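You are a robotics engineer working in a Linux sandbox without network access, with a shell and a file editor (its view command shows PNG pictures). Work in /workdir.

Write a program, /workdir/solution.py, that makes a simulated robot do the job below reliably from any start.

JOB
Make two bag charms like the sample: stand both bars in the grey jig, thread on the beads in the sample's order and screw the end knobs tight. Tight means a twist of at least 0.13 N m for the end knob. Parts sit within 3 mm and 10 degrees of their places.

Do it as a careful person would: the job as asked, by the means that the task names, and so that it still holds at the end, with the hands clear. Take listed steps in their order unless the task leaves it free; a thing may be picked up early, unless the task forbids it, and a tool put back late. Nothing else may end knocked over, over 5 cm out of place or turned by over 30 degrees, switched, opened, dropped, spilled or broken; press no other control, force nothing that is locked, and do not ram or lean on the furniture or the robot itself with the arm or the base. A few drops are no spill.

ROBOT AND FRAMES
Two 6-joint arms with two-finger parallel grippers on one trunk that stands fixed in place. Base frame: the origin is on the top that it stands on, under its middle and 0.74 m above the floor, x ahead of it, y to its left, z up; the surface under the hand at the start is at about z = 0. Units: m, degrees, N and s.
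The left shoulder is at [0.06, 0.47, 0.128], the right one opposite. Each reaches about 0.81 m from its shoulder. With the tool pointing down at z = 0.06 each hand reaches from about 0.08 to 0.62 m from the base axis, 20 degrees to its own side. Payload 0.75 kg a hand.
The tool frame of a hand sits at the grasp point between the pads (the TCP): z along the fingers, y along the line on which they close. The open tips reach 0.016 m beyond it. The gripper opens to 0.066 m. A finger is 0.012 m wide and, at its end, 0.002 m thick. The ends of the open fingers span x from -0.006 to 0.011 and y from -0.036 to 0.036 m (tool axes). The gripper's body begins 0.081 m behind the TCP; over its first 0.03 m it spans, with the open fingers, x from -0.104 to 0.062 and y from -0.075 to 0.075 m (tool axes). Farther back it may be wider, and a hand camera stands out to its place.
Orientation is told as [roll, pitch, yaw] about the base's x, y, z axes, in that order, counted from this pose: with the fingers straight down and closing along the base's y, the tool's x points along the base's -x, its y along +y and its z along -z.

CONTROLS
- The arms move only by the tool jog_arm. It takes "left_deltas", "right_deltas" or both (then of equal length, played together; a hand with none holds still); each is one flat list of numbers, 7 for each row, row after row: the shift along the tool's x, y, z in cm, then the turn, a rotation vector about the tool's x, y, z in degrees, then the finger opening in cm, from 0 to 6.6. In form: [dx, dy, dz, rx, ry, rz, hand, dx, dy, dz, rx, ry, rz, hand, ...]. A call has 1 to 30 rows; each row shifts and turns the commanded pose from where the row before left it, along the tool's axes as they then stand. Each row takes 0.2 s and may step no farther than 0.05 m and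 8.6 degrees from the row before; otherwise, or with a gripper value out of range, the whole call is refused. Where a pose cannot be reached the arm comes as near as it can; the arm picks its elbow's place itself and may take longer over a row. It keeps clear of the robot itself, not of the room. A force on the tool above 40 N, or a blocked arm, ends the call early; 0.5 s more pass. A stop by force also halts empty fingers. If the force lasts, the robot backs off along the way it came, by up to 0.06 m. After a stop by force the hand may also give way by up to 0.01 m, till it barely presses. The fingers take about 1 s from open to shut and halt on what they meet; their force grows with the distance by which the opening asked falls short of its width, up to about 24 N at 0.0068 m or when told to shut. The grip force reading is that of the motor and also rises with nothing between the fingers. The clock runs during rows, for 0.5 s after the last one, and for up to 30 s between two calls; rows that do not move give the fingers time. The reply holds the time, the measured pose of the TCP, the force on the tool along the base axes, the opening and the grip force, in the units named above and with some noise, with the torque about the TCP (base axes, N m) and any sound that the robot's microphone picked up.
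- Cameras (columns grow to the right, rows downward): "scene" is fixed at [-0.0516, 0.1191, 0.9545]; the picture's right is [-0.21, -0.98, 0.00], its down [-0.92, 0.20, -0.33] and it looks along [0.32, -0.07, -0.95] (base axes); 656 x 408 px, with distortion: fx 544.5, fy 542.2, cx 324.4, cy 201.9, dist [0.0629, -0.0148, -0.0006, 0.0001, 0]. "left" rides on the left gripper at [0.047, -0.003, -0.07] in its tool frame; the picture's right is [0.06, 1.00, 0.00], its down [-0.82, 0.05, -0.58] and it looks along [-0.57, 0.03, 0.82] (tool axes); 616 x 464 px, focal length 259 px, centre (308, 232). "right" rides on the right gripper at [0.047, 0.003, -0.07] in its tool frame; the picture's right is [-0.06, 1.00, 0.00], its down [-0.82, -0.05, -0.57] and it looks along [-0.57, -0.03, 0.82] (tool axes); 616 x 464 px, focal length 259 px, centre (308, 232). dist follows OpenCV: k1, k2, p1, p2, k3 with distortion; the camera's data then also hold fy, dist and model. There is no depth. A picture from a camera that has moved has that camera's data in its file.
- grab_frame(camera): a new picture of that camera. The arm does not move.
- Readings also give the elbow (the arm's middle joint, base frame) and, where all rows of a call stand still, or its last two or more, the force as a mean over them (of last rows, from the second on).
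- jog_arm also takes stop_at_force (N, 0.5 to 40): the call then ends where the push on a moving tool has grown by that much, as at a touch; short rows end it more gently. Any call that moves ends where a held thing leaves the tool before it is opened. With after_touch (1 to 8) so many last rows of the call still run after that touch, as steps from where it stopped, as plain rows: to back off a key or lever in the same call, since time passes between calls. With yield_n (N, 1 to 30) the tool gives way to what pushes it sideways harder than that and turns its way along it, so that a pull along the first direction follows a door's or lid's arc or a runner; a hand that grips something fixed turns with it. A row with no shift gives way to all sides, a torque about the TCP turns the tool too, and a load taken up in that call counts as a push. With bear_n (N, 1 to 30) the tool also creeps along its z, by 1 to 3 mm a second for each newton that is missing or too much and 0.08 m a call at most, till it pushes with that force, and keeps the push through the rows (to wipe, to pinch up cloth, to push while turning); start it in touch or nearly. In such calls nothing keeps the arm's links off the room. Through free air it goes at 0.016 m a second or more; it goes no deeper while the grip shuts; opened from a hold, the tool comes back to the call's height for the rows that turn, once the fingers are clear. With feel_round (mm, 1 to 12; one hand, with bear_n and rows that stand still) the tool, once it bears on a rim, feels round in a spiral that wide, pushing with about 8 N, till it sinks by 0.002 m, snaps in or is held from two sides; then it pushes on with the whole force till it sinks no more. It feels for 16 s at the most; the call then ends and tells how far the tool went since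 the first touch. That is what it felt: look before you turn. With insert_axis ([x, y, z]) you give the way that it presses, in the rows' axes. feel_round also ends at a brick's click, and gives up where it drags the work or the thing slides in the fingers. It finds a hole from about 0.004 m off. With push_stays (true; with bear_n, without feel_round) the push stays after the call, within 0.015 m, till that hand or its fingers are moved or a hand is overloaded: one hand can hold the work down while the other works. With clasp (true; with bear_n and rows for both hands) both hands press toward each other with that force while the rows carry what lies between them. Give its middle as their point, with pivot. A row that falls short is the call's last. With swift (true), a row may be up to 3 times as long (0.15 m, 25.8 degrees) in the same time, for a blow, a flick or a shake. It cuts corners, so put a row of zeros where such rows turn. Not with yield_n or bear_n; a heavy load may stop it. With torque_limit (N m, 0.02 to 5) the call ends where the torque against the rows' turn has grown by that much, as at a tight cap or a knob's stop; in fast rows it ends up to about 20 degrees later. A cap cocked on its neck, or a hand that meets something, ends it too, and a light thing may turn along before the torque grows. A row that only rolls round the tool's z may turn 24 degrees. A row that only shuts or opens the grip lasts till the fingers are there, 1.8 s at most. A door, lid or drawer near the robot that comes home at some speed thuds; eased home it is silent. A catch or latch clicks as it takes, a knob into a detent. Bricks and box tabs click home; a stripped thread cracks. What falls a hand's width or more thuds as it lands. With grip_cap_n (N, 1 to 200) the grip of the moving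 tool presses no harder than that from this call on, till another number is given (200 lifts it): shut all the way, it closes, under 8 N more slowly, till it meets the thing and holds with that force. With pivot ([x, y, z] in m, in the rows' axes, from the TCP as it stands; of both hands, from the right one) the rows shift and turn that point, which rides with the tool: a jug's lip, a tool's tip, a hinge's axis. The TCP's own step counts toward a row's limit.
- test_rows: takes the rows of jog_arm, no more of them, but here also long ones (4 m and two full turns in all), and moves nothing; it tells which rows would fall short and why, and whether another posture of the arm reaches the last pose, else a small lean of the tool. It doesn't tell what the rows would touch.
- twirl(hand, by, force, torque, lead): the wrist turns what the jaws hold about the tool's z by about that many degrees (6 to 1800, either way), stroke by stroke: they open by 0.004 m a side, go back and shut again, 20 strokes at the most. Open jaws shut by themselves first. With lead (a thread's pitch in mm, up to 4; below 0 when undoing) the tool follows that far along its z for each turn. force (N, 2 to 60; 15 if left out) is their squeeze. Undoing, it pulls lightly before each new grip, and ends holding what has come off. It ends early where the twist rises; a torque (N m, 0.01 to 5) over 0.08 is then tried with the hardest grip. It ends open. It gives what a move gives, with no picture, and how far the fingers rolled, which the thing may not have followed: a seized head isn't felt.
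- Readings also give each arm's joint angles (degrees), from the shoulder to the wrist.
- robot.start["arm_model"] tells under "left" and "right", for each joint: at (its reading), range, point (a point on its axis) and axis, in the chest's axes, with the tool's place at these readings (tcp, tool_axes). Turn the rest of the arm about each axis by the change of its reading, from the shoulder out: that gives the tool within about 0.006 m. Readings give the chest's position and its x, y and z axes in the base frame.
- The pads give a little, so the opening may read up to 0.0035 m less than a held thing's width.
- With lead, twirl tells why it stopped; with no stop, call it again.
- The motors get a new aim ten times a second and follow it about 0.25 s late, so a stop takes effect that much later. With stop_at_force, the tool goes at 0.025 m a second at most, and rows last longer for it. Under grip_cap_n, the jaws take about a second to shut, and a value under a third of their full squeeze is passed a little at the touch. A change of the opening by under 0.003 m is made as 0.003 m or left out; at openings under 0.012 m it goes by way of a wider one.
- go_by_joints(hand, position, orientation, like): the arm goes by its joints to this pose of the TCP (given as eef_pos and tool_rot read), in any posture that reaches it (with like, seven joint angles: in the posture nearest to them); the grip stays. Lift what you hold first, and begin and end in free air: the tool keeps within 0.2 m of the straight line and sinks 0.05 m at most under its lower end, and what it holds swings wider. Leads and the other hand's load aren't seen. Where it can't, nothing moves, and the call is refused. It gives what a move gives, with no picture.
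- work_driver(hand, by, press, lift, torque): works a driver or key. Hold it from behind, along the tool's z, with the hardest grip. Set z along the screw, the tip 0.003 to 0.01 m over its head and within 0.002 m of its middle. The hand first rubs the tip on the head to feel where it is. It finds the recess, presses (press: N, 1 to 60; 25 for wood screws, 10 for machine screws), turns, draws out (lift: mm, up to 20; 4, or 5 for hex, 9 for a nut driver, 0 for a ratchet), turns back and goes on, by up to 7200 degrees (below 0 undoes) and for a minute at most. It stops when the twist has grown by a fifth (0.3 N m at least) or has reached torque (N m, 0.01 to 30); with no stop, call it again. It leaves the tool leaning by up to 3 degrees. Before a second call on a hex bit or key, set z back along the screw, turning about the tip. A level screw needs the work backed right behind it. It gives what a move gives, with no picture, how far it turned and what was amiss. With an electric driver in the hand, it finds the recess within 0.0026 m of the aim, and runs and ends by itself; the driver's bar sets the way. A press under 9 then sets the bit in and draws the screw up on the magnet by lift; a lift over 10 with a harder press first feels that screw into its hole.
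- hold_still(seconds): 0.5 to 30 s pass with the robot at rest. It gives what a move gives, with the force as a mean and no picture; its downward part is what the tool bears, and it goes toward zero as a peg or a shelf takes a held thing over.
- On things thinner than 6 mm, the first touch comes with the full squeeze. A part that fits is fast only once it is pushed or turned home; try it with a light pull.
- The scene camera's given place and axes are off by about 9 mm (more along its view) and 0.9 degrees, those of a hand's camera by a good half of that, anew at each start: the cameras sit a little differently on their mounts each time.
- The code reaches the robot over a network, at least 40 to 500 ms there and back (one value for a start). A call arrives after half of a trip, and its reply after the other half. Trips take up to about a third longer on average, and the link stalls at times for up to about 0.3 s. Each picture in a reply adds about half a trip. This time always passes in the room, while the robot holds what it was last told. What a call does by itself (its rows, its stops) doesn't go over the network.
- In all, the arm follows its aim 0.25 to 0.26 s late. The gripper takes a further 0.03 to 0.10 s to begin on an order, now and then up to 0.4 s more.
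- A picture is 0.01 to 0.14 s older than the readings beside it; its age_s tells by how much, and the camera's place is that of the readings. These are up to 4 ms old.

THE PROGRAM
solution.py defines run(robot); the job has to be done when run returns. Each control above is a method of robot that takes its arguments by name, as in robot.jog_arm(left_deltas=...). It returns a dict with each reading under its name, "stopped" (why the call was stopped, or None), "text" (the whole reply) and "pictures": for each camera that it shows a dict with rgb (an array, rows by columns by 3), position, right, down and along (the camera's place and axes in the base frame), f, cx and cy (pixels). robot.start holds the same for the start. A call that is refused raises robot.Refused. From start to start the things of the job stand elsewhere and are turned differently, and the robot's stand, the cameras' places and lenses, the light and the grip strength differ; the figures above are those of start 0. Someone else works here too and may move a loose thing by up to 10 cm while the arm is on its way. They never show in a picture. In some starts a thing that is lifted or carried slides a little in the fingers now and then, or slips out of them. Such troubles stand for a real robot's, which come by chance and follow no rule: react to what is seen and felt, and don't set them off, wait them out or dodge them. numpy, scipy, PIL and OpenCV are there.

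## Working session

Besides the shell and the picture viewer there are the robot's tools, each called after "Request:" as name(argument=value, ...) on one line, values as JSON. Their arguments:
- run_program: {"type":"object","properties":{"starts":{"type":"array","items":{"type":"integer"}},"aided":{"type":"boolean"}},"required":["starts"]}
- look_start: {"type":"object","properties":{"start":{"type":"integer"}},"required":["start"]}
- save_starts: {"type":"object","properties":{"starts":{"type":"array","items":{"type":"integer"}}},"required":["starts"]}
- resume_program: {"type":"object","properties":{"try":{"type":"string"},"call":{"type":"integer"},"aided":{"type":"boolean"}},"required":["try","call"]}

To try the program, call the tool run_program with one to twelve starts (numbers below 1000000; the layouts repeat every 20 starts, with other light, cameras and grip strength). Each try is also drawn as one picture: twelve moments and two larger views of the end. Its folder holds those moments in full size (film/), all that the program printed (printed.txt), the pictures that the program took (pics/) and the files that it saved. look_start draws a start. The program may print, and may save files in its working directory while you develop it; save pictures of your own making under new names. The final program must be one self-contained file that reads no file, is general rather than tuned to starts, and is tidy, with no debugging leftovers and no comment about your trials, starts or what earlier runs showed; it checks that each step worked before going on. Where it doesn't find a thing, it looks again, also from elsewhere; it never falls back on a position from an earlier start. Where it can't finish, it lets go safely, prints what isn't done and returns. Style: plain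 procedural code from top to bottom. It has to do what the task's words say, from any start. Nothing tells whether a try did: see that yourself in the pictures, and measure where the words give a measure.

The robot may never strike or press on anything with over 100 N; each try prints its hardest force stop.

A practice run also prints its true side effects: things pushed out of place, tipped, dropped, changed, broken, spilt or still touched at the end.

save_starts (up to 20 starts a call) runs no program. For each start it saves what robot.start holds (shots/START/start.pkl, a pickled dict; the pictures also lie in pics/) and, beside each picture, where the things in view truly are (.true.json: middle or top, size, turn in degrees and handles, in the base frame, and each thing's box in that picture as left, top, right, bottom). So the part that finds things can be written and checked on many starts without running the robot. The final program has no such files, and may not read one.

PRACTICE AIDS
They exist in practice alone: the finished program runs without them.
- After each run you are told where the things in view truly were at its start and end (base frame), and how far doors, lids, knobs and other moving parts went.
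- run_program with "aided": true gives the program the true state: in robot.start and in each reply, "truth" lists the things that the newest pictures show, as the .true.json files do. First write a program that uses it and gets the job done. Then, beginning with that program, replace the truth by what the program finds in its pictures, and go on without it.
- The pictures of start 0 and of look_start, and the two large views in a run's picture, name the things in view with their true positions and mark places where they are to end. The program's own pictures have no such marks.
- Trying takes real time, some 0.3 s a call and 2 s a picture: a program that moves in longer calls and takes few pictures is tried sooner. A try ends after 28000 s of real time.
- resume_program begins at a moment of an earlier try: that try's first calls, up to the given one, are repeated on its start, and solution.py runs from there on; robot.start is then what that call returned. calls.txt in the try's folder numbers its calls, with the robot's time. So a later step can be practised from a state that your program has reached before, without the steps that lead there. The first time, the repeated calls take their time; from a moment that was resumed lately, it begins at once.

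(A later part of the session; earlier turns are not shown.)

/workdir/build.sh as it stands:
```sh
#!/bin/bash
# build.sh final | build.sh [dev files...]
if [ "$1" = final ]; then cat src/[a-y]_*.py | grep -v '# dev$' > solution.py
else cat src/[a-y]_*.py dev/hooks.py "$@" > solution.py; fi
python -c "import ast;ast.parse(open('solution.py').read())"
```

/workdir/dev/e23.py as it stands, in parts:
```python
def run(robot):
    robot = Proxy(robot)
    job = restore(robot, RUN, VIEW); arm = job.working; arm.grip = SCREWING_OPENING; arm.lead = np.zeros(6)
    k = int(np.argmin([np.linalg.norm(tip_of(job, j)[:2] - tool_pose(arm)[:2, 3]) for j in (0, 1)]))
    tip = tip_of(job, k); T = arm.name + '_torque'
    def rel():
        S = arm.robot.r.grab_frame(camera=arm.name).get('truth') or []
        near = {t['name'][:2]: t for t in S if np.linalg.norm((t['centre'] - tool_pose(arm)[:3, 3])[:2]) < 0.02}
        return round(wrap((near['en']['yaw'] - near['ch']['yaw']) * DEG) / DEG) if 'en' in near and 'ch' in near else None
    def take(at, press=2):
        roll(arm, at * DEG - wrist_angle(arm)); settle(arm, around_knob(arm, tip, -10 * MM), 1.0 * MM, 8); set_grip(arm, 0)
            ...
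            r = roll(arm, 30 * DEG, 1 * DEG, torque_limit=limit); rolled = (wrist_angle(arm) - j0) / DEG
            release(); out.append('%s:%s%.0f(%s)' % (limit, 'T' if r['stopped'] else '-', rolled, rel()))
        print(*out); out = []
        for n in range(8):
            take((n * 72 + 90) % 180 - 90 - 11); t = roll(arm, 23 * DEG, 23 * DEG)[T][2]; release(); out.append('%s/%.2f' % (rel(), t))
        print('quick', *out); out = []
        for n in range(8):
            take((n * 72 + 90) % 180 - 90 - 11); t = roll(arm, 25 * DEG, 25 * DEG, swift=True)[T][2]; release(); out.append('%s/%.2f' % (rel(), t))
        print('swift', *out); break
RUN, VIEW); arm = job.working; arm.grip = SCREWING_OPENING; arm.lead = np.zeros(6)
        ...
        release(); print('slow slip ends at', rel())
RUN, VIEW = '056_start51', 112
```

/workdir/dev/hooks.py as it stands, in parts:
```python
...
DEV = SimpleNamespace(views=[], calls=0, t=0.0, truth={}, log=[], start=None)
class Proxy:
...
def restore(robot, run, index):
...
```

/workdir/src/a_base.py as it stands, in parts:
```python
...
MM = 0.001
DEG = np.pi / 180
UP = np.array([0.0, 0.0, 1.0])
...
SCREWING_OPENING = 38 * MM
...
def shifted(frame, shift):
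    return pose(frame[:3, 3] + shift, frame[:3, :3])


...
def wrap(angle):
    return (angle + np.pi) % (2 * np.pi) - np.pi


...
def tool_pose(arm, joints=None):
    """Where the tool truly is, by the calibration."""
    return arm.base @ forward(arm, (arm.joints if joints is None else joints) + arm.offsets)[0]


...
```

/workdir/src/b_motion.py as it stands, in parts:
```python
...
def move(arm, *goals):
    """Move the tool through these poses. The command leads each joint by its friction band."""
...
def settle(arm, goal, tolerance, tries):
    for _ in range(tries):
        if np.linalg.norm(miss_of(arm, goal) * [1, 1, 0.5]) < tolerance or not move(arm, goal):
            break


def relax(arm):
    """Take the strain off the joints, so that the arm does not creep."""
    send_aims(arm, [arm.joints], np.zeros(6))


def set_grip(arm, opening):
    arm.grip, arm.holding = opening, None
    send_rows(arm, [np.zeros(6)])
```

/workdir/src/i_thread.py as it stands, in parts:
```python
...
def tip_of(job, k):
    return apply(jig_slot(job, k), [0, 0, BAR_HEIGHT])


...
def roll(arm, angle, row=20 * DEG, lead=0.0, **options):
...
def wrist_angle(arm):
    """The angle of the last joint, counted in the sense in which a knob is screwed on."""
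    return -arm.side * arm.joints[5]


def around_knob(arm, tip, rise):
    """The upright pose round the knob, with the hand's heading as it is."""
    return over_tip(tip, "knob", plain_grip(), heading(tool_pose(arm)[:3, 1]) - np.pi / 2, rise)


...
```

```bash
cd /workdir && cat src/b_motion.py src/b_motion2.py
```

```text
# ---------------------------------------------------------------- moving

def name_of(kind):
    return f"{kind} bead" if kind in BEADS else kind


def control(arm, name, **arguments):
    """Use one of the robot's controls, and make sure that the hand still has what it held."""
    reply = getattr(arm.robot, name)(**arguments)
    take_readings(arm, reply)
    if arm.holding and reply["stopped"]:
        take_readings(arm, arm.robot.hold_still(seconds=0.5))
    if arm.holding and arm.width < (LEAST_ON_A_BAR if arm.holding == "bar" else LEAST_ON_A_BEAD):
        lost, arm.holding, arm.lead = arm.holding, None, np.zeros(6)
        raise Dropped(f"a {name_of(lost)} has slipped out of the {arm.name} hand")
    return reply


def send_rows(arm, steps, **options):
    rows = [np.r_[step[:3] * 100, step[3:] / DEG, arm.grip * 100] for step in steps]
    return control(arm, "jog_arm", **{arm.name + "_deltas": np.ravel(rows).tolist()}, **options)


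def friction_band(joints):
    """How far the command must lead each joint before it moves; for the shoulder this grows with the reach."""
    return np.radians([0.1, 0.55, 0.4, 0.22, 0.25, 0.08]) + [0, 0.008 * joints[1], 0, 0, 0, 0]


def send_aims(arm, aims, last_lead):
    """Take the commanded pose through these joint angles, and keep track of how far it leads the arm."""
    before, steps = arm.joints, []
    for start, end in zip([arm.joints + arm.lead] + aims, aims):
        for count in range(1, 100):
            frames = [forward(arm, joints)[0] for joints in np.linspace(start, end, count + 1)]
            parts = np.array([difference(*pair) for pair in zip(frames, frames[1:])])
            if np.all(np.linalg.norm(parts.reshape(-1, 2, 3), axis=2) < ROW_LIMITS):
                break
        steps.extend(parts)
    for first in range(0, len(steps), 30):
        if send_rows(arm, steps[first:first + 30])["stopped"]:
            arm.lead = np.zeros(6)
            return False
    dragged = (arm.joints - before) * np.sign(last_lead) > 0.3 * DEG
    band = friction_band(arm.joints)
    left_over = np.clip(aims[-1] - arm.joints, -1.3 * band, 1.3 * band)
    arm.lead = np.where(dragged & (np.abs(last_lead) > 0.9 * band), last_lead, left_over)
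    return True


def line_path(arm, start, goal, step):
    """Joint angles that carry the tool along a straight line, while it turns as the joints allow."""
    ends = [tool_pose(arm, start), tool_pose(arm, goal)]
    turning = [tool_pose(arm, start + (goal - start) * share) for share in np.linspace(0, 1, 5)]
    turn = max(np.linalg.norm(difference(*pair)[3:]) for pair in zip(turning, turning[1:])) * 4
    count = int(1.3 * max(np.linalg.norm(ends[1][:3, 3] - ends[0][:3, 3]) / step, turn / (7 * DEG))) + 1
    path = []
    for share in np.arange(1, count + 1) / count:
        share -= 0.3 * np.sin(2 * np.pi * share) / (2 * np.pi)
        joints = start + (goal - start) * share
        frame = pose(ends[0][:3, 3] * (1 - share) + ends[1][:3, 3] * share, tool_pose(arm, joints)[:3, :3])
        straight = solve_true(arm, frame, joints)
        path.append(joints if straight is None else straight)
    return path


def move(arm, *goals):
    """Move the tool through these poses. The command leads each joint by its friction band."""
    joints, lead, aims = arm.joints, arm.lead, []
    for goal in goals:
        target = joints_for(arm, goal)
        if target is None:
            raise Trouble(f"the {arm.name} hand cannot reach {np.round(goal[:3, 3], 3)}")
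        for point in line_path(arm, joints, target, 42 * MM):
            change = point - joints
            share = np.minimum(np.abs(change) / (0.1 * DEG), 1)
            lead = lead + (np.sign(change) * friction_band(point) - lead) * share
            joints = point
            aims.append(joints + lead)
    return send_aims(arm, aims, lead)


def miss_of(arm, goal):
    return tool_pose(arm)[:3, 3] - goal[:3, 3]


def settle(arm, goal, tolerance, tries):
    for _ in range(tries):
        if np.linalg.norm(miss_of(arm, goal) * [1, 1, 0.5]) < tolerance or not move(arm, goal):
            break


def relax(arm):
    """Take the strain off the joints, so that the arm does not creep."""
    send_aims(arm, [arm.joints], np.zeros(6))


def set_grip(arm, opening):
    arm.grip, arm.holding = opening, None
    send_rows(arm, [np.zeros(6)])


# ---------------------------------------------------------------- keeping clear

def hand_boxes(opening, overhang=0.0):
    """Boxes in the tool's frame that hold the fingers, a thing that juts out of them, the body and the camera."""
    depths = np.array([0, 10, 22, 36, 52, 72, 97]) * MM
    boxes = []
    for near, far in zip(depths, depths[1:]):
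        side = min(opening / 2 + 2 * MM + 0.48 * far, 75 * MM)
        boxes.append([[-6 * MM - 0.38 * far, -side, FINGERTIP - far], [9 * MM + 0.15 * far, side, FINGERTIP - near]])
    boxes.append([[-8 * MM, -8 * MM, 0], [8 * MM + overhang / 2, 8 * MM, FINGERTIP + overhang]])
    boxes.append([[-0.104, -0.075, -0.2], [0.062, 0.075, -0.081]])
    boxes.append([[0.045, -0.023, -0.09], [0.066, 0.023, -0.058]])
    boxes.append([[0.03, -0.023, -0.102], [0.078, 0.023, -0.07]])
    return np.array(boxes)


def lowest_point(frame, boxes):
    return frame[2, 3] + np.minimum(boxes[:, 0] * frame[2, :3], boxes[:, 1] * frame[2, :3]).sum(axis=1).min()


def clearance(frame, boxes, points):
    """How far the hand is from the nearest of these points; below zero, how deep it is in them."""
    near = points[np.linalg.norm(points - frame[:3, 3], axis=1) < 0.22]
    local = apply(inverse(frame), near)[:, None]
    outside = np.maximum(boxes[:, 0] - local, local - boxes[:, 1])
    gaps = np.linalg.norm(np.maximum(outside, 0), axis=2) + np.minimum(outside.max(axis=2), 0)
    return gaps.min(initial=0.1)


def obstacles(room, *left_out):
    return np.vstack([np.zeros((0, 3))] + [points for name, points in room.items() if name not in left_out])


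def block_points(frame, size, middle=(0, 0)):
    """Points all over a block that stands on the table."""
    spans = [np.linspace(-side / 2, side / 2, int(side / 0.012) + 2) for side in size]
    points = np.stack(np.meshgrid(*spans), axis=-1).reshape(-1, 3) + [*middle, size[2] / 2 - frame[2, 3]]
    return apply(frame, points)


def post_points(place, radius, top):
    heights = np.arange(top, 0, -0.01)
    ring = radius * np.array([[np.cos(angle), np.sin(angle)] for angle in np.arange(6) * np.pi / 3])
    return np.array([[*(place[:2] + offset), height] for offset in ring for height in heights])


def raised(arm, frame, height):
    """The pose at this height over the given one, or nearer to the shoulder where that is out of reach."""
    inward = unit((arm.points[1] - frame[:3, 3]) * [1, 1, 0])
    for pull in np.arange(0, 0.2, 0.015):
        higher = shifted(frame, UP * max(height - frame[2, 3], 0) + inward * pull)
        if joints_for(arm, higher) is not None:
            return higher
    return None


def lift(arm, rise):
    """Raise the hand by this much."""
    frame = tool_pose(arm)
    goal = raised(arm, frame, frame[2, 3] + rise)
    if goal is None:
        send_rows(arm, [np.r_[frame[2, :3] * rise / 5, 0, 0, 0]] * 5)
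    else:
        move(arm, goal)


def step_through(arm, goal_at, heights):
    """Move through the poses at these heights, coming to rest and aiming anew at each."""
    for height in heights:
        move(arm, goal_at(height))


def travel(arm, goal, overhang=0.0):
    """Go up, across and down to the goal, as low as the things on the way allow."""
    boxes = hand_boxes(max(arm.grip, arm.width), overhang)
    points = obstacles(arm.room)
    start = tool_pose(arm)
    best = None
    for height in [max(start[2, 3], goal[2, 3]), 0.1, 0.135, 0.17, 0.205, 0.24, 0.28]:
        if height < max(start[2, 3], goal[2, 3]):
            continue
        stops = [raised(arm, start, height), raised(arm, goal, height)]
        if any(stop is None for stop in stops):
            continue
        way = [tool_pose(arm, joints) for joints in line_path(arm, *(joints_for(arm, stop) for stop in stops), 0.02)]
        room = min(min(clearance(frame, boxes, points), lowest_point(frame, boxes) - arm.room_floor) for frame in way)
        if best is None or room > best[0]:
            best = room, stops
        if room > 15 * MM:
            break
    stops = [] if best is None else [stop for stop, end in zip(best[1], (start, goal))
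                                     if np.linalg.norm(stop[:3, 3] - end[:3, 3]) > 5 * MM]
    if not move(arm, *stops, goal):
        raise Trouble(f"the {arm.name} hand was stopped on its way")


def park(arm):
    travel(arm, pose([0.32, arm.side * 0.4, 0.29], tool_axes(0)))


def choose(arm, options, opening, *left_out, spare=8 * MM):
    """The option whose poses are all in reach and that costs least, counting tight places and a stretched arm."""
    boxes, points = hand_boxes(opening), obstacles(arm.room, *left_out)
    best, least = None, np.inf
    for option in sorted(options, key=lambda option: option.cost):
        if option.cost > least:
            break
        room = min(min(clearance(frame, boxes, points), lowest_point(frame, boxes[-3:]) - 8 * MM)
                   for frame in option.poses)
        cost = option.cost + (max(0.0, 14 * MM - room) / (6 * MM)) ** 2
        if room > 0 and cost < least:
            joints = [joints_for(arm, frame, spare) for frame in option.poses]
            if all(angles is not None for angles in joints):
                cost += max(0.0, 32 * DEG - min(angles[2] for angles in joints)) / (15 * DEG)
                if cost < least:
                    best, least = option, cost
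                    best.room = room  # dev
    if best is not None:
        best.cost = least
        if hasattr(best, 'lean'): say('  chose cost %.2f room %.0f' % (least, best.room / MM), {k: round(v / DEG) for k, v in vars(best).items() if k in ('yaw', 'lean')})  # dev
    return best


def cheapest(plans):
    return min((plan for plan in plans if plan is not None), key=lambda plan: plan.cost, default=None)


def yaws_from(arm, place):
    """All headings for the hand over this place, each with its turn away from straight outward."""
    outward = heading(place - arm.points[1])
    return [(outward + turn, abs(turn)) for turn in np.arange(-165, 166, 15) * DEG]
```

```bash
cd /workdir && python - <<'E'
s=open('dev/e23.py').read()
i=s.index("RUN, VIEW); arm = job.working", s.index("print('swift'"))
s=s[:i]+"RUN, VIEW = '056_start51', 112\n"
open('dev/e23.py','w').write(s)
E
tail -8 dev/e23.py; ./build.sh dev/e23.py && echo built; cat runs/060_start51/calls.txt | sed -n '690,700p'
```

```text
        print(*out); out = []
        for n in range(8):
            take((n * 72 + 90) % 180 - 90 - 11); t = roll(arm, 23 * DEG, 23 * DEG)[T][2]; release(); out.append('%s/%.2f' % (rel(), t))
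        print('quick', *out); out = []
        for n in range(8):
            take((n * 72 + 90) % 180 - 90 - 11); t = roll(arm, 25 * DEG, 25 * DEG, swift=True)[T][2]; release(); out.append('%s/%.2f' % (rel(), t))
        print('swift', *out); break
RUN, VIEW = '056_start51', 112
built
690 783.8 s jog_arm
691 785.8 s jog_arm
692 787.0 s jog_arm
693 787.8 s jog_arm
694 788.5 s jog_arm
695 789.3 s jog_arm
696 790.5 s jog_arm
697 790.6 s grab_frame
698 792.5 s jog_arm
699 793.6 s jog_arm
700 794.5 s jog_arm
```

Request:
resume_program(try="056_start51", call=696, aided=true)

```text
start 51: the program ran to its end; ended at 1090 s after 227 calls; force stops 0; side effects: none; picture: runs/062_start51/film.png
truly, at the start (base frame, m): beading jig middle [0.233, 0.047, 0.012], turned -34.0 degrees; charm bar middle [0.215, -0.09, 0.055], turned -74.0 degrees; teal bead middle [0.331, 0.303, 0.011], turned 80.0 degrees; white bead middle [0.316, 0.218, 0.009], turned 80.0 degrees; pink bead middle [0.241, 0.319, 0.012], turned 80.0 degrees; yellow bead middle [0.226, 0.235, 0.009], turned 80.0 degrees; blue bead middle [0.233, 0.277, 0.011], turned 80.0 degrees; charm bar middle [0.228, -0.138, 0.055], turned -74.0 degrees; teal bead middle [0.294, 0.354, 0.011], turned 80.0 degrees; white bead middle [0.279, 0.269, 0.009], turned 80.0 degrees; pink bead middle [0.271, 0.227, 0.012], turned 80.0 degrees; blue bead middle [0.324, 0.261, 0.011], turned 80.0 degrees; end knob middle [0.362, 0.05, 0.008], turned 63.0 degrees; end knob middle [0.299, -0.194, 0.008], turned 66.0 degrees; rack side middle [0.312, -0.425, 0.085], turned -90.0 degrees; rack side middle [0.312, -0.355, 0.085], turned -90.0 degrees
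truly, at the end (base frame, m): beading jig middle [0.233, 0.047, 0.012], turned -34.0 degrees; charm bar middle [0.262, 0.027, 0.057], turned -36.0 degrees; teal bead middle [0.263, 0.027, 0.04], turned 79.0 degrees; white bead middle [0.263, 0.027, 0.052], turned 78.0 degrees; pink bead middle [0.204, 0.067, 0.065], turned 77.0 degrees; yellow bead middle [0.262, 0.028, 0.078], turned 75.0 degrees; blue bead middle [0.204, 0.067, 0.089], turned 3.0 degrees; charm bar middle [0.204, 0.066, 0.057], turned -36.0 degrees; teal bead middle [0.204, 0.067, 0.04], turned 100.0 degrees; white bead middle [0.204, 0.067, 0.052], turned 52.0 degrees; pink bead middle [0.262, 0.028, 0.065], turned 77.0 degrees; yellow bead middle [0.204, 0.067, 0.078], turned -4.0 degrees; blue bead middle [0.262, 0.027, 0.089], turned 45.0 degrees; end knob middle [0.262, 0.027, 0.104], turned 17.0 degrees; end knob middle [0.204, 0.066, 0.104], turned -141.0 degrees; bar holder middle [0.222, -0.116, 0.011], turned -74.0 degrees
left as left by the program -68
grip 28.7 undone to 26 in 2
0.03:-30(-29) 0.04:T16(-44) 0.05:T12(-53) 0.06:T18(-59) 0.07:-29(-68) 0.08:T6(-70) 0.09:-29(-77) 0.1:-29(-82) 0.11:T26(-88) 0.12:-29(-93) 0.13:-29(-97) 0.14:-29(-100)
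quick -100/0.19 -99/0.14 -101/0.15 -101/0.18 -100/0.13 -102/0.06 -101/0.07 -102/0.15
swift -103/0.11 -102/0.11 -103/0.19 -104/0.04 -103/0.13 -103/0.11 -103/0.06 -105/0.15
```

```bash
cd /workdir && grep -l twirl dev/*.py src_bak*/*.py 2>/dev/null | head -20; grep -il twirl runs/*/calls.txt | head -20; for r in 052_start37 053_start37 058_start79 059_start79; do echo "== $r"; cat runs/$r/printed.txt | cut -c1-420 | head -14; done; grep -E "stroke|TIGHT" runs/056_start51/log.txt | cut -c1-120
```

```text
dev/e11.py
src_bak1/g_job.py
runs/013_start0/calls.txt
runs/019_start3/calls.txt
runs/045_start37/calls.txt
== 052_start37
start 138/t0
25 swift ['-144/t0', '139/t0', '115/t0:0.04', '91/t0:0.05', '66/t0:-0.03', '42/t0:0.05', '17/t0:0.04']
23 ['95/t0', '18/t0', '-5/t0:-0.02', '-26/t0:0.10', '-40/t0:0.17', '-40/t0:0.16', '-43/t0:0.15']
2x15 ['-43/t0', '-43/t0', '-43/t0:0.13', '-43/t0:0.14', '-43/t0:0.19', '-44/t0:0.17', '-44/t0:0.12']
2x18 ['-44/t0', '-45/t0', '-44/t0:0.16', '-45/t0:0.11', '-45/t0:0.20', '-44/t0:0.13', '-45/t1:0.13']
18 ['-44/t0', '-44/t0', '-45/t0:0.14', '-47/t1:0.14', '-47/t0:0.12', '-46/t0:0.08', '-47/t0:0.15']
== 053_start37
start 138/t0
25 swift ['-2/t0', '-33/t0', '-39/t0:0.13', '-42/t0:0.11', '-43/t0:0.20', '-43/t0:0.08', '-44/t1:0.13']
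23 ['5/t0', '-30/t0', '-40/t0:0.09', '-42/t0:0.11', '-43/t0:0.17', '-43/t0:0.14', '-44/t0:0.19']
2x15 ['5/t0', '-31/t0', '-40/t0:0.14', '-42/t0:0.13', '-42/t0:0.16', '-42/t0:0.14', '-44/t0:0.17']
2x18 ['-3/t0', '-30/t0', '-40/t0:0.16', '-43/t0:0.10', '-44/t0:0.20', '-44/t0:0.16', '-45/t0:0.10']
25 swift ['3/t0', '-30/t0', '-39/t0:0.09', '-45/t0:0.07', '-45/t0:0.20', '-45/t0:0.09', '-46/t0:0.21']
== 058_start79
shut w 0.90 F 32.7 t 120.0 [ 248.44 -212.07   61.47]
  hold w 0.70 F 32.6 t 121.2 [ 248.55 -211.87   61.68]
  hold w 0.70 F 31.9 t 122.3 [ 248.55 -211.77   61.78]
  hold w 0.70 F 32.2 t 123.4 [ 248.65 -211.67   61.88]
open w 23.70 F 0.0 t 124.9 [ 248.73 -211.47   61.98]
shut w 1.20 F 32.6 t 126.2 [ 248.76 -211.36   62.2 ]
  hold w 1.20 F 33.3 t 127.3 [ 248.84 -211.27   62.29]
  hold w 1.20 F 32.9 t 128.4 [ 248.74 -211.17   62.19]
  hold w 1.20 F 33.3 t 129.6 [ 248.84 -211.17   62.29]
open w 24.20 F 0.1 t 131.2 [ 248.84 -211.07   62.29]
shut w 1.20 F 34.0 t 132.5 [ 248.94 -210.97   62.39]
  hold w 1.20 F 32.8 t 133.6 [ 249.04 -210.97   62.39]
  hold w 1.20 F 33.2 t 134.7 [ 249.05 -210.87   62.41]
  hold w 1.20 F 32.7 t 135.8 [ 249.15 -210.87   62.51]
== 059_start79
[0.0, 0.0, 0.0, 0.0, 0.0, 0.0, 0.0]
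[0.0, 0.0, 0.0, 0.0, 0.0, 0.0, 0.0]
[0.0, 0.0, 0.0, 0.0, 0.0, 0.0, 0.0]
[442 448s v105]    stroke 219.3 of 220 Tz 0.0 w 14.1  
[448 459s v105]    stroke 219.8 of 220 Tz -0.02 w 14.1  
[456 470s v105]    stroke 219.5 of 220 Tz 0.01 w 14.1  
[465 484s v105]    stroke 219.4 of 220 Tz 0.06 w 13.9  
[472 495s v105]    stroke 219.7 of 220 Tz -0.04 w 13.8  
[478 506s v105]    stroke 219.6 of 220 Tz 0.0 w 13.8  
[485 517s v105]    stroke 219.9 of 220 Tz 0.06 w 13.9  
[495 530s v105]    stroke 219.6 of 220 Tz 0.02 w 13.9  
[501 541s v105]    stroke 219.4 of 220 Tz 0.03 w 14.1  
[507 551s v105]    stroke 218.6 of 220 Tz 0.15 w 13.9  
[515 560s v105]    stroke 22.2 of 23 Tz 0.04 w 14.1  
[523 567s v105]    stroke 21.8 of 23 Tz 0.12 w 14.1  
[530 575s v105]    stroke 22.2 of 23 Tz 0.12 w 14.1  
[537 581s v105]    stroke 21.7 of 23 Tz 0.13 w 14.1  
[546 590s v105]    stroke 21.9 of 23 Tz 0.1 w 13.8  
[554 598s v105]    stroke 21.7 of 23 Tz 0.12 w 14.1  
[563 606s v105]    stroke 22.2 of 23 Tz 0.14 w 13.9  
[565 608s v105] TIGHTENED turned 2348 [4, 12, 12, 13, 10, 12, 14]
[604 658s v112]    stroke 220.0 of 220 Tz 0.0 w 13.8  
[610 668s v112]    stroke 219.6 of 220 Tz -0.03 w 13.8  
[617 679s v112]    stroke 219.6 of 220 Tz 0.02 w 13.9  
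[623 690s v112]    stroke 219.6 of 220 Tz 0.0 w 13.9  
[629 700s v112]    stroke 219.7 of 220 Tz 0.03 w 14.1  
[635 711s v112]    stroke 219.7 of 220 Tz 0.02 w 14.1  
[642 722s v112]    stroke 219.8 of 220 Tz -0.01 w 13.9  
[648 732s v112]    stroke 219.5 of 220 Tz 0.03 w 13.8  
[656 744s v112]    stroke 219.5 of 220 Tz 0.03 w 13.8  
[663 756s v112]    stroke 218.8 of 220 Tz 0.15 w 14.1  
[669 762s v112]    stroke 22.0 of 23 Tz 0.11 w 13.8  
[675 768s v112]    stroke 22.4 of 23 Tz 0.05 w 13.8  
[682 776s v112]    stroke 21.6 of 23 Tz 0.13 w 13.9  
[688 782s v112]    stroke 22.6 of 23 Tz 0.06 w 12.6  
[694 788s v112]    stroke 21.4 of 23 Tz 0.17 w 14.1  
[696 790s v112] TIGHTENED turned 2306 [11, 5, 13, 6, 17]
```

```bash
cd /workdir && cat dev/e11.py; for r in 045_start37 013_start0 019_start3; do echo "== $r"; grep -i -A2 -B1 -E "twirl|twist|roll" runs/$r/printed.txt | cut -c1-500 | head -16; done; for r in 044_start37 046_start37 047_start37 048_start37; do echo "== $r"; cut -c1-400 runs/$r/printed.txt | head -8; done
```

```text
def rel(arm):
    T = arm.robot.r.grab_frame(camera='right').get('truth') or []
    near = {t['name'][:2]: t for t in T if np.linalg.norm((t['centre'] - tool_pose(arm)[:3, 3])[:2]) < 0.02}
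    return round(wrap((near['en']['yaw'] - near['ch']['yaw']) * DEG) / DEG) if 'en' in near and 'ch' in near else None
def take(arm, tip, at, deeper=0, press=2):
    roll(arm, at * DEG - arm.joints[5])
    settle(arm, around_knob(arm, tip, -10 * MM - deeper * MM), 1.0 * MM, 8)
    r = set_grip(arm, 0)
    if press: move(arm, shifted(tool_pose(arm), -UP * press * MM))
    return r
def release(arm): relax(arm); set_grip(arm, opening_for('knob'))
def run(robot):
    robot = Proxy(robot)
    job = restore(robot, RUN, VIEW); arm = job.right; arm.grip = opening_for('knob'); arm.lead = np.zeros(6)
    k = int(np.argmin([np.linalg.norm(tip_of(job, j)[:2] - tool_pose(arm)[:2, 3]) for j in (0, 1)]))
    tip = tip_of(job, k)
    print('start', rel(arm))
    def back(): 
        take(arm, tip, 40); roll(arm, -80 * DEG, 10 * DEG); release(arm)
    back(); r = take(arm, tip, -50, press=0); print('grip', r['right_grip_force'])
    r = send_rows(arm, [np.zeros(6)]); j0 = arm.joints[5]; line = ''
    for n in range(24):
        r = roll(arm, 5 * DEG, 5 * DEG)
        line += '%s:%.1f/%.2f ' % (rel(arm), 5 * (n + 1) - (arm.joints[5] - j0) / DEG, r['right_torque'][2])
    print(line); release(arm); print(rel(arm))
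    for name, row, deeper, press, kw in (('base', 6, 0, 2, {}), ('nopress', 6, 0, 0, {}), ('slow', 2, 0, 0, {}), ('fast', 23, 0, 0, {}), ('swift', 25, 0, 0, {'swift': True}), ('swift60', 60, 0, 0, {'swift': True}), ('deep', 6, 3, 0, {}), ('deeper', 6, 10, 0, {}), ('high', 6, -2, 0, {})):
        back(); out = [rel(arm)]
        take(arm, tip, -40, deeper, press); roll(arm, 60 * DEG, 10 * DEG); release(arm); out.append(rel(arm))
        for n in range(3):
            take(arm, tip, -20, deeper, press)
            try: r = roll(arm, (46 if row < 24 else 2 * row if row < 40 else row) * DEG, row * DEG, **kw)
            except robot.Refused as e: out.append(str(e)[:60]); release(arm); break
            release(arm); out.append((rel(arm), r['right_torque'][2], *(['S'] if r['stopped'] else [])))
        print(name, out)
    back(); take(arm, tip, -40); r = control(arm, 'twirl', hand='right', by=150, force=40, torque=0.25); print('twirl', rel(arm), extra(r)[:300])
== 045_start37
high [-48, -48, (-47, 0.19), (-47, 0.21), (-47, 0.18)]
twirl -48 fingers rolled: 150.0 | strokes: 2
== 013_start0
   [call 369 stopped: the arm has no room for the strokes]
[369 498s v122] TWIRL fingers rolled: 232.0 | strokes: 6 | stopped: the arm has no room for the strokes
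[369 498s v122]  after miss out/side/up [-0.98 -1.2  -8.48] rot [  0.5  -0.5 153.2] Fz -0.8 w 13.8
[370 498s v123]   jig 0.62 n141 [-0.74  1.67  0.91 -0.08 -0.08 -0.09]
--
   [call 395 stopped: the grip shut on nothing]
[395 551s v130] TWIRL fingers rolled: 150.0 | strokes: 2 | stopped: the grip shut on nothing
[395 551s v130]  after miss out/side/up [-1.21 -0.48 -3.06] rot [ 0.1 -0.8 69.4] Fz -1.6 w 0.0
[396 551s v131]   jig 0.68 n79 [-1.01 -0.22 -0.87  0.02  0.07 -0.06]
== 019_start3
0 t 555.5 z 0.1163 roll -99.7 Tz -0.01 w 0.0138  [268, -58, 104] y-174.0 t0 
twirl t 587.0 z 0.1172 roll 110.0 Tz 0.02 w 0.0648  [268, -59, 104] y96.0 t0 fingers rolled: 200.0 | strokes: 3
twirl t 611.0 z 0.1174 roll 61.8 Tz -0.01 w 0.023 the twist at the wrist rose to the torque asked for [267, -59, 104] y88.0 t0 fingers rolled: 56.0 | strokes: 2 | stopped: the twist at the wrist rose to the torque asked for
twirl t 625.5 z 0.118 roll 74.9 Tz 0.02 w 0.024 it turns too hard, or the strokes slip, at about 0.09 N m [268, -59, 104] y90.0 t0 fingers rolled: 41.0 | strokes: 2 | stopped: it turns too hard, or the strokes slip, at about 0.09 N m
== 044_start37
rise -1 en z104 y91 bl z89 y46 ch z57 y-175: y87/0.17 y87/0.14 y87/0.15 y87/0.20 y87/0.15 y86/0.19 y87/0.13 y87/0.14  en z104 y89 bl z89 y44 ch z57 y-178
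rise -1 en z104 y90 bl z89 y45 ch z57 y-176: y87/0.15 y87/0.17 y89/0.17 y92/0.00  en z104 y91 bl z89 y46 ch z57 y-175
rise -1 en z104 y91 bl z89 y46 ch z57 y-175: y87/0.14 y87/0.16 y91/0.05 y92/0.01  en z104 y91 bl z89 y46 ch z57 y-175
rise -1 en z104 y91 bl z89 y46 ch z57 y-175: y87/0.10 y87/0.12 y87/0.16 y86/0.24 y84/0.07 y65/0.06 y45/0.08 y25/0.08  en z104 y25 bl z89 y38 ch z57 y-177
rise -1 en z104 y26 bl z89 y38 ch z57 y-177: y24/0.13 y23/0.16 y24/0.13 y23/0.15 y23/0.17 y23/0.10 y23/0.19 y24/0.13  en z104 y25 bl z89 y37 ch z57 y-178
rise -1 en z104 y26 bl z89 y38 ch z57 y-177: y24/0.10 y23/0.15 y24/0.14 y23/0.18 y23/0.19 y23/0.15 y23/0.17 y23/0.14  en z104 y25 bl z89 y37 ch z57 y-178
rise -1 en z104 y26 bl z89 y38 ch z57 y-177: y24/0.10 y23/0.17 y24/0.15 y23/0.19 y23/0.20 y23/0.14 y23/0.23 y23/0.14  en z104 y25 bl z89 y37 ch z57 y-178
rise -1 en z104 y26 bl z89 y38 ch z57 y-177: y24/0.14 y23/0.15 y25/0.09 y27/0.02 y27/-0.02  en z104 y28 bl z89 y40 ch z57 y-175
== 046_start37
start 138
39
37:0.53/0.06 34:0.51/0.02 31:0.42/0.03 28:0.45/0.07 25:0.21/0.04 22:0.08/0.02 19:0.45/0.02 16:0.36/0.06 13:0.48/0.04 10:0.46/0.01 7:0.46/0.09 4:0.68/0.08 1:0.32/0.04 -3:0.19/0.02 -6:0.28/0.03 -8:0.64/0.09 
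-9
0.04 STOP rolled 18.2 -26
0.06 STOP rolled 2.4 -28
0.08 STOP rolled 6.0 -32
0.09 STOP rolled 8.5 -34
== 047_start37
start 138
25 25 0.04 {'swift': True}  rolled 25 in 0.8 113 
25 25 0.07 {'swift': True}  rolled 24 in 0.7 89 
50 25 0.1 {'swift': True}  rolled 50 in 1.0 40 
50 25 0.14 {'swift': True}  rolled 49 in 0.9 -9 
220 15 0.1  ): the torque gre rolled 41 in 1.5 -44 
50 25 0.14 {'swift': True}  rolled 48 in 1.0 -44 
50 25 0.14 {'swift': True} ): the torque gre rolled 14 in 1.0 -44 
== 048_start37
start -50
[0, 0, 0, 23, 23] 0 {} 0.1:T10(-48) 0.13:-45(-48) 0.14:T14(-49) 0.15:-45(-48) 0.16:-45(-48) 0.18:-45(-49) 0.2:-45(-50)
[0.3, 0.3, 0.3, 23, 23] 0 {} 0.1:T10(-50) 0.13:-45(-50) 0.14:T12(-48) 0.15:-46(-49) 0.16:-46(-49) 0.18:-46(-49) 0.2:-46(-48)
[0.3, 0.3, 0.3, 25, 25] 0 {'swift': True} 0.1:T7(-49) 0.13:-49(-50) 0.14:-49(-50) 0.15:-49(-50) 0.16:-50(-50) 0.18:-50(-50) 0.2:L51(-50)
[1, 1, 1, 15, 15, 15] 0 {} 0.1:T10(-50) 0.13:-47(-50) 0.14:-47(-50) 0.15:-47(-50) 0.16:-47(-50) 0.18:-47(-50) 0.2:-47(-50)
[1, 1, 1, 15, 15, 15] 6 {} 0.1:T15(-51) 0.13:-46(-50) 0.14:-46(-50) 0.15:-46(-50) 0.16:-46(-50) 0.18:-46(-50) 0.2:-46(-50)
[23, 23] 6 {} 0.1:T20(-50) 0.13:-44(-50) 0.14:-44(-50) 0.15:-44(-50) 0.16:-45(-50) 0.18:-44(-50) 0.2:-44(-50)
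```

```bash
cd /workdir && cut -c1-700 runs/045_start37/printed.txt; cut -c1-300 runs/046_start37/printed.txt | tail -n +4; ls runs/062_start51 runs/057_start71; tail -2 runs/062_start51/calls.txt; grep -E "regrip" runs/056_start51/log.txt | tail -6 | cut -c1-140
```

```text
start -44
grip 33.1
-45:0.1/-0.01 -45:0.9/0.18 -45:0.9/0.10 -45:0.6/0.10 -44:1.0/0.19 -44:1.0/0.13 -44:1.1/0.20 -45:0.7/0.12 -44:0.6/0.11 -44:0.9/0.11 -45:1.0/0.18 -45:0.9/0.13 -45:0.7/0.16 -44:1.0/0.13 -44:1.1/0.21 -44:1.2/0.21 -44:0.4/0.06 -44:0.7/0.11 -44:0.0/0.00 -44:0.2/0.00 -44:-0.2/-0.01 -44:0.2/0.04 -44:0.1/0.05 -44:0.3/0.05 
-44
base [-44, -44, (-44, 0.16), (-44, 0.14), (-44, 0.22)]
nopress [-44, -44, (-44, 0.12), (-44, 0.12), (-44, 0.17)]
slow [-44, -44, (-44, 0.24), (-44, 0.2), (-44, 0.19)]
fast [-44, -44, (-44, 0.21), (-45, 0.17), (-44, 0.15)]
swift [-44, -44, (-45, 0.17), (-46, 0.16), (-47, 0.15)]
swift60 [-47, -47, 'row 1 steps farther than a row can; nothing moved']
deep [-47, -47, (-47, 0.16), (-47, 0.18), (-47, 0.16)]
deeper [-47, -47, (-48, 0.12), (-47, 0.16), (-48, 0.15)]
high [-48, -48, (-47, 0.19), (-47, 0.21), (-47, 0.18)]
twirl -48 fingers rolled: 150.0 | strokes: 2
-9
0.04 STOP rolled 18.2 -26
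0.06 STOP rolled 2.4 -28
0.08 STOP rolled 6.0 -32
0.09 STOP rolled 8.5 -34
0.1 STOP rolled 9.6 -35
0.11 STOP rolled 11.4 -36
0.12 STOP rolled 14.1 -37
0.13 - rolled 29.1 -38
0.14 - rolled 28.8 -38
0.15 - rolled 28.9 -37
0.16 - rolled 29.3 -38
0.17 - rolled 28.8 -38
0.18 - rolled 28.7 -37
base -38 base -39 base -38 swift -44 swift -45 swift -46 swift -46 swift -47 swift -47 
runs/057_start71:
calls.txt
film
film.png
log.txt
pics
printed.txt
solution.py
views.pk

runs/062_start51:
calls.txt
film
film.png
log.txt
pics
printed.txt
solution.py
922 1090.0 s jog_arm
923 1090.1 s grab_frame
[660 750s v112]  regrip miss out/side/up [ 0.73 -0.35 -0.22] rot [ 0.  -0.1 -0.2] Fz -5.7 w 37.8
[666 760s v112]  regrip miss out/side/up [ 0.34 -0.24  0.04] rot [-0.  -0.2  0. ] Fz -2.2 w 38.1
[672 766s v112]  regrip miss out/side/up [-0.21  0.44 -0.14] rot [-0.2  0.1 -0. ] Fz -1.8 w 37.8
[679 773s v112]  regrip miss out/side/up [-0.54  0.76 -0.49] rot [-0.   0.1  0.2] Fz -3.0 w 38.6
[685 779s v112]  regrip miss out/side/up [-0.72 -0.88 -0.46] rot [-0.1 -0.   0. ] Fz -1.4 w 37.9
[691 786s v112]  regrip miss out/side/up [ 0.67 -0.07  0.67] rot [ 0.3 -0.2 -0. ] Fz 2.0 w 37.6
```

```bash
cd /workdir && cat > dev/e24.py <<'E'
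def run(robot):
    robot = Proxy(robot)
    job = restore(robot, RUN, VIEW); arm = job.working; arm.grip = SCREWING_OPENING; arm.lead = np.zeros(6)
    k = int(np.argmin([np.linalg.norm(tip_of(job, j)[:2] - tool_pose(arm)[:2, 3]) for j in (0, 1)]))
    tip = tip_of(job, k); T = arm.name + '_torque'
    def near():
        S = arm.robot.r.grab_frame(camera=arm.name).get('truth') or []
        return {t['name'][:2]: t for t in S if np.linalg.norm((t['centre'] - tool_pose(arm)[:3, 3])[:2]) < 0.02}
    def rel():
        n = near()
        return round(wrap((n['en']['yaw'] - n['ch']['yaw']) * DEG) / DEG) if 'en' in n and 'ch' in n else None
    def take(at, press=2):
        roll(arm, at * DEG - wrist_angle(arm)); settle(arm, around_knob(arm, tip, -10 * MM), 1.0 * MM, 8); set_grip(arm, 0)
        g = DEV.reply[arm.name + '_grip_force']
        if press: move(arm, shifted(tool_pose(arm), -UP * press * MM))
        return g
    def release(): relax(arm); set_grip(arm, SCREWING_OPENING)
    r0 = rel(); print(arm.name, 'as left', r0, {k: (v['centre'], v['yaw'], v['tilt']) for k, v in near().items()})
    for at in (-60, 30, -100):
        take(at); j0 = wrist_angle(arm); out = []
        for n in range(20):
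            r = roll(arm, 5 * DEG, 5 * DEG); N = near()
            out.append('%d:%s,%s/%.1f/%.2f/w%.1f' % (5 * n + 5, N.get('en', {}).get('yaw'), N.get('ch', {}).get('yaw'), 5 * n + 5 - (wrist_angle(arm) - j0) / DEG, r[T][2], arm.width / MM))
        print(*out); release(); print('ends', rel())
RUN, VIEW = '056_start51', 112
E
./build.sh dev/e24.py && echo ok
```

```text
ok
```

Request:
resume_program(try="062_start51", call=923, aided=true)

```text
start 51: the program ran to its end; ended at 1172 s after 151 calls; force stops 0; side effects: none; picture: runs/063_start51/film.png
truly, at the start (base frame, m): beading jig middle [0.233, 0.047, 0.012], turned -34.0 degrees; charm bar middle [0.215, -0.09, 0.055], turned -74.0 degrees; teal bead middle [0.331, 0.303, 0.011], turned 80.0 degrees; white bead middle [0.316, 0.218, 0.009], turned 80.0 degrees; pink bead middle [0.241, 0.319, 0.012], turned 80.0 degrees; yellow bead middle [0.226, 0.235, 0.009], turned 80.0 degrees; blue bead middle [0.233, 0.277, 0.011], turned 80.0 degrees; charm bar middle [0.228, -0.138, 0.055], turned -74.0 degrees; teal bead middle [0.294, 0.354, 0.011], turned 80.0 degrees; white bead middle [0.279, 0.269, 0.009], turned 80.0 degrees; pink bead middle [0.271, 0.227, 0.012], turned 80.0 degrees; blue bead middle [0.324, 0.261, 0.011], turned 80.0 degrees; end knob middle [0.362, 0.05, 0.008], turned 63.0 degrees; end knob middle [0.299, -0.194, 0.008], turned 66.0 degrees; rack side middle [0.312, -0.425, 0.085], turned -90.0 degrees; rack side middle [0.312, -0.355, 0.085], turned -90.0 degrees
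truly, at the end (base frame, m): beading jig middle [0.233, 0.047, 0.012], turned -34.0 degrees; charm bar middle [0.262, 0.027, 0.057], turned -36.0 degrees; teal bead middle [0.263, 0.027, 0.04], turned 79.0 degrees; white bead middle [0.263, 0.027, 0.052], turned 78.0 degrees; pink bead middle [0.203, 0.067, 0.065], turned 77.0 degrees; yellow bead middle [0.262, 0.028, 0.078], turned 75.0 degrees; blue bead middle [0.204, 0.068, 0.089], turned 2.0 degrees; charm bar middle [0.204, 0.067, 0.057], turned -34.0 degrees; teal bead middle [0.204, 0.067, 0.04], turned 102.0 degrees; white bead middle [0.204, 0.067, 0.052], turned 53.0 degrees; pink bead middle [0.262, 0.028, 0.065], turned 77.0 degrees; yellow bead middle [0.204, 0.067, 0.078], turned -4.0 degrees; blue bead middle [0.262, 0.027, 0.089], turned 45.0 degrees; end knob middle [0.262, 0.027, 0.104], turned 17.0 degrees; end knob middle [0.204, 0.067, 0.104], turned -144.0 degrees; bar holder middle [0.222, -0.116, 0.011], turned -74.0 degrees
left as left -105 {'pi': ([0.204, 0.067, 0.065], 77.0, 0), 'bl': ([0.204, 0.067, 0.089], 3.0, 0), 'ch': ([0.204, 0.066, 0.057], -36.0, 0), 'te': ([0.204, 0.067, 0.04], 100.0, 0), 'wh': ([0.204, 0.067, 0.052], 52.0, 0), 'ye': ([0.204, 0.067, 0.078], -4.0, 0), 'en': ([0.204, 0.066, 0.104], -141.0, 0)}
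5:-142.0,-38.0/0.4/0.12/w14.1 10:-142.0,-38.0/0.8/0.13/w13.9 15:-143.0,-38.0/1.0/0.14/w13.8 20:-143.0,-38.0/0.6/0.12/w13.8 25:-143.0,-38.0/0.8/0.11/w13.8 30:-143.0,-38.0/1.1/0.14/w13.9 35:-144.0,-39.0/1.1/0.14/w14.1 40:-144.0,-39.0/1.3/0.15/w14.1 45:-144.0,-39.0/1.1/0.12/w14.1 50:-144.0,-38.0/0.8/0.08/w14.1 55:-144.0,-38.0/0.7/0.09/w14.1 60:-144.0,-38.0/0.7/0.08/w13.8 65:-145.0,-38.0/0.7/0.11/w13.6 70:-145.0,-38.0/1.1/0.09/w13.6 75:-145.0,-38.0/0.9/0.15/w13.8 80:-145.0,-38.0/1.2/0.16/w13.8 85:-146.0,-39.0/1.2/0.20/w13.8 90:-146.0,-39.0/0.9/0.19/w13.8 95:-145.0,-38.0/0.7/0.13/w13.4 100:-145.0,-38.0/1.0/0.13/w13.4
ends -107
5:-145.0,-38.0/1.0/0.08/w14.1 10:-145.0,-38.0/1.3/0.09/w13.9 15:-146.0,-38.0/1.2/0.13/w13.9 20:-146.0,-38.0/1.1/0.14/w13.8 25:-146.0,-38.0/1.3/0.16/w13.8 30:-146.0,-38.0/1.3/0.09/w13.8 35:-147.0,-38.0/1.3/0.16/w13.9 40:-147.0,-39.0/1.4/0.19/w13.9 45:-148.0,-39.0/1.2/0.17/w13.9 50:-147.0,-38.0/1.0/0.13/w13.8 55:-147.0,-38.0/1.1/0.15/w13.8 60:-145.0,-36.0/0.5/0.05/w13.1 65:-145.0,-36.0/0.7/0.07/w13.0 70:-143.0,-34.0/0.4/0.01/w0.0 75:-143.0,-34.0/0.5/0.00/w0.0 80:-143.0,-34.0/0.5/0.02/w0.0 85:-143.0,-34.0/0.7/0.00/w0.0 90:-143.0,-34.0/0.6/0.02/w0.0 95:-143.0,-34.0/0.5/0.01/w0.0 100:-143.0,-34.0/0.5/0.05/w0.0
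ends -109
5:-146.0,-37.0/1.0/0.13/w14.1 10:-147.0,-38.0/0.8/0.06/w13.9 15:-148.0,-38.0/1.2/0.12/w13.8 20:-148.0,-38.0/1.1/0.10/w13.8 25:-148.0,-38.0/0.8/0.08/w13.8 30:-148.0,-38.0/0.9/0.10/w13.9 35:-148.0,-39.0/1.5/0.13/w13.9 40:-149.0,-39.0/1.3/0.13/w13.8 45:-148.0,-38.0/1.1/0.10/w13.8 50:-148.0,-38.0/1.0/0.03/w13.6 55:-148.0,-38.0/1.1/0.11/w13.6 60:-146.0,-36.0/0.5/0.05/w13.0 65:-147.0,-37.0/0.9/0.05/w12.8 70:-144.0,-34.0/0.2/0.00/w0.0 75:-144.0,-34.0/0.3/-0.06/w0.0 80:-144.0,-34.0/0.5/0.00/w0.0 85:-144.0,-34.0/0.3/-0.04/w0.0 90:-144.0,-34.0/0.4/0.00/w0.0 95:-144.0,-34.0/0.5/-0.03/w0.0 100:-144.0,-34.0/0.6/0.02/w0.0
ends -110
```

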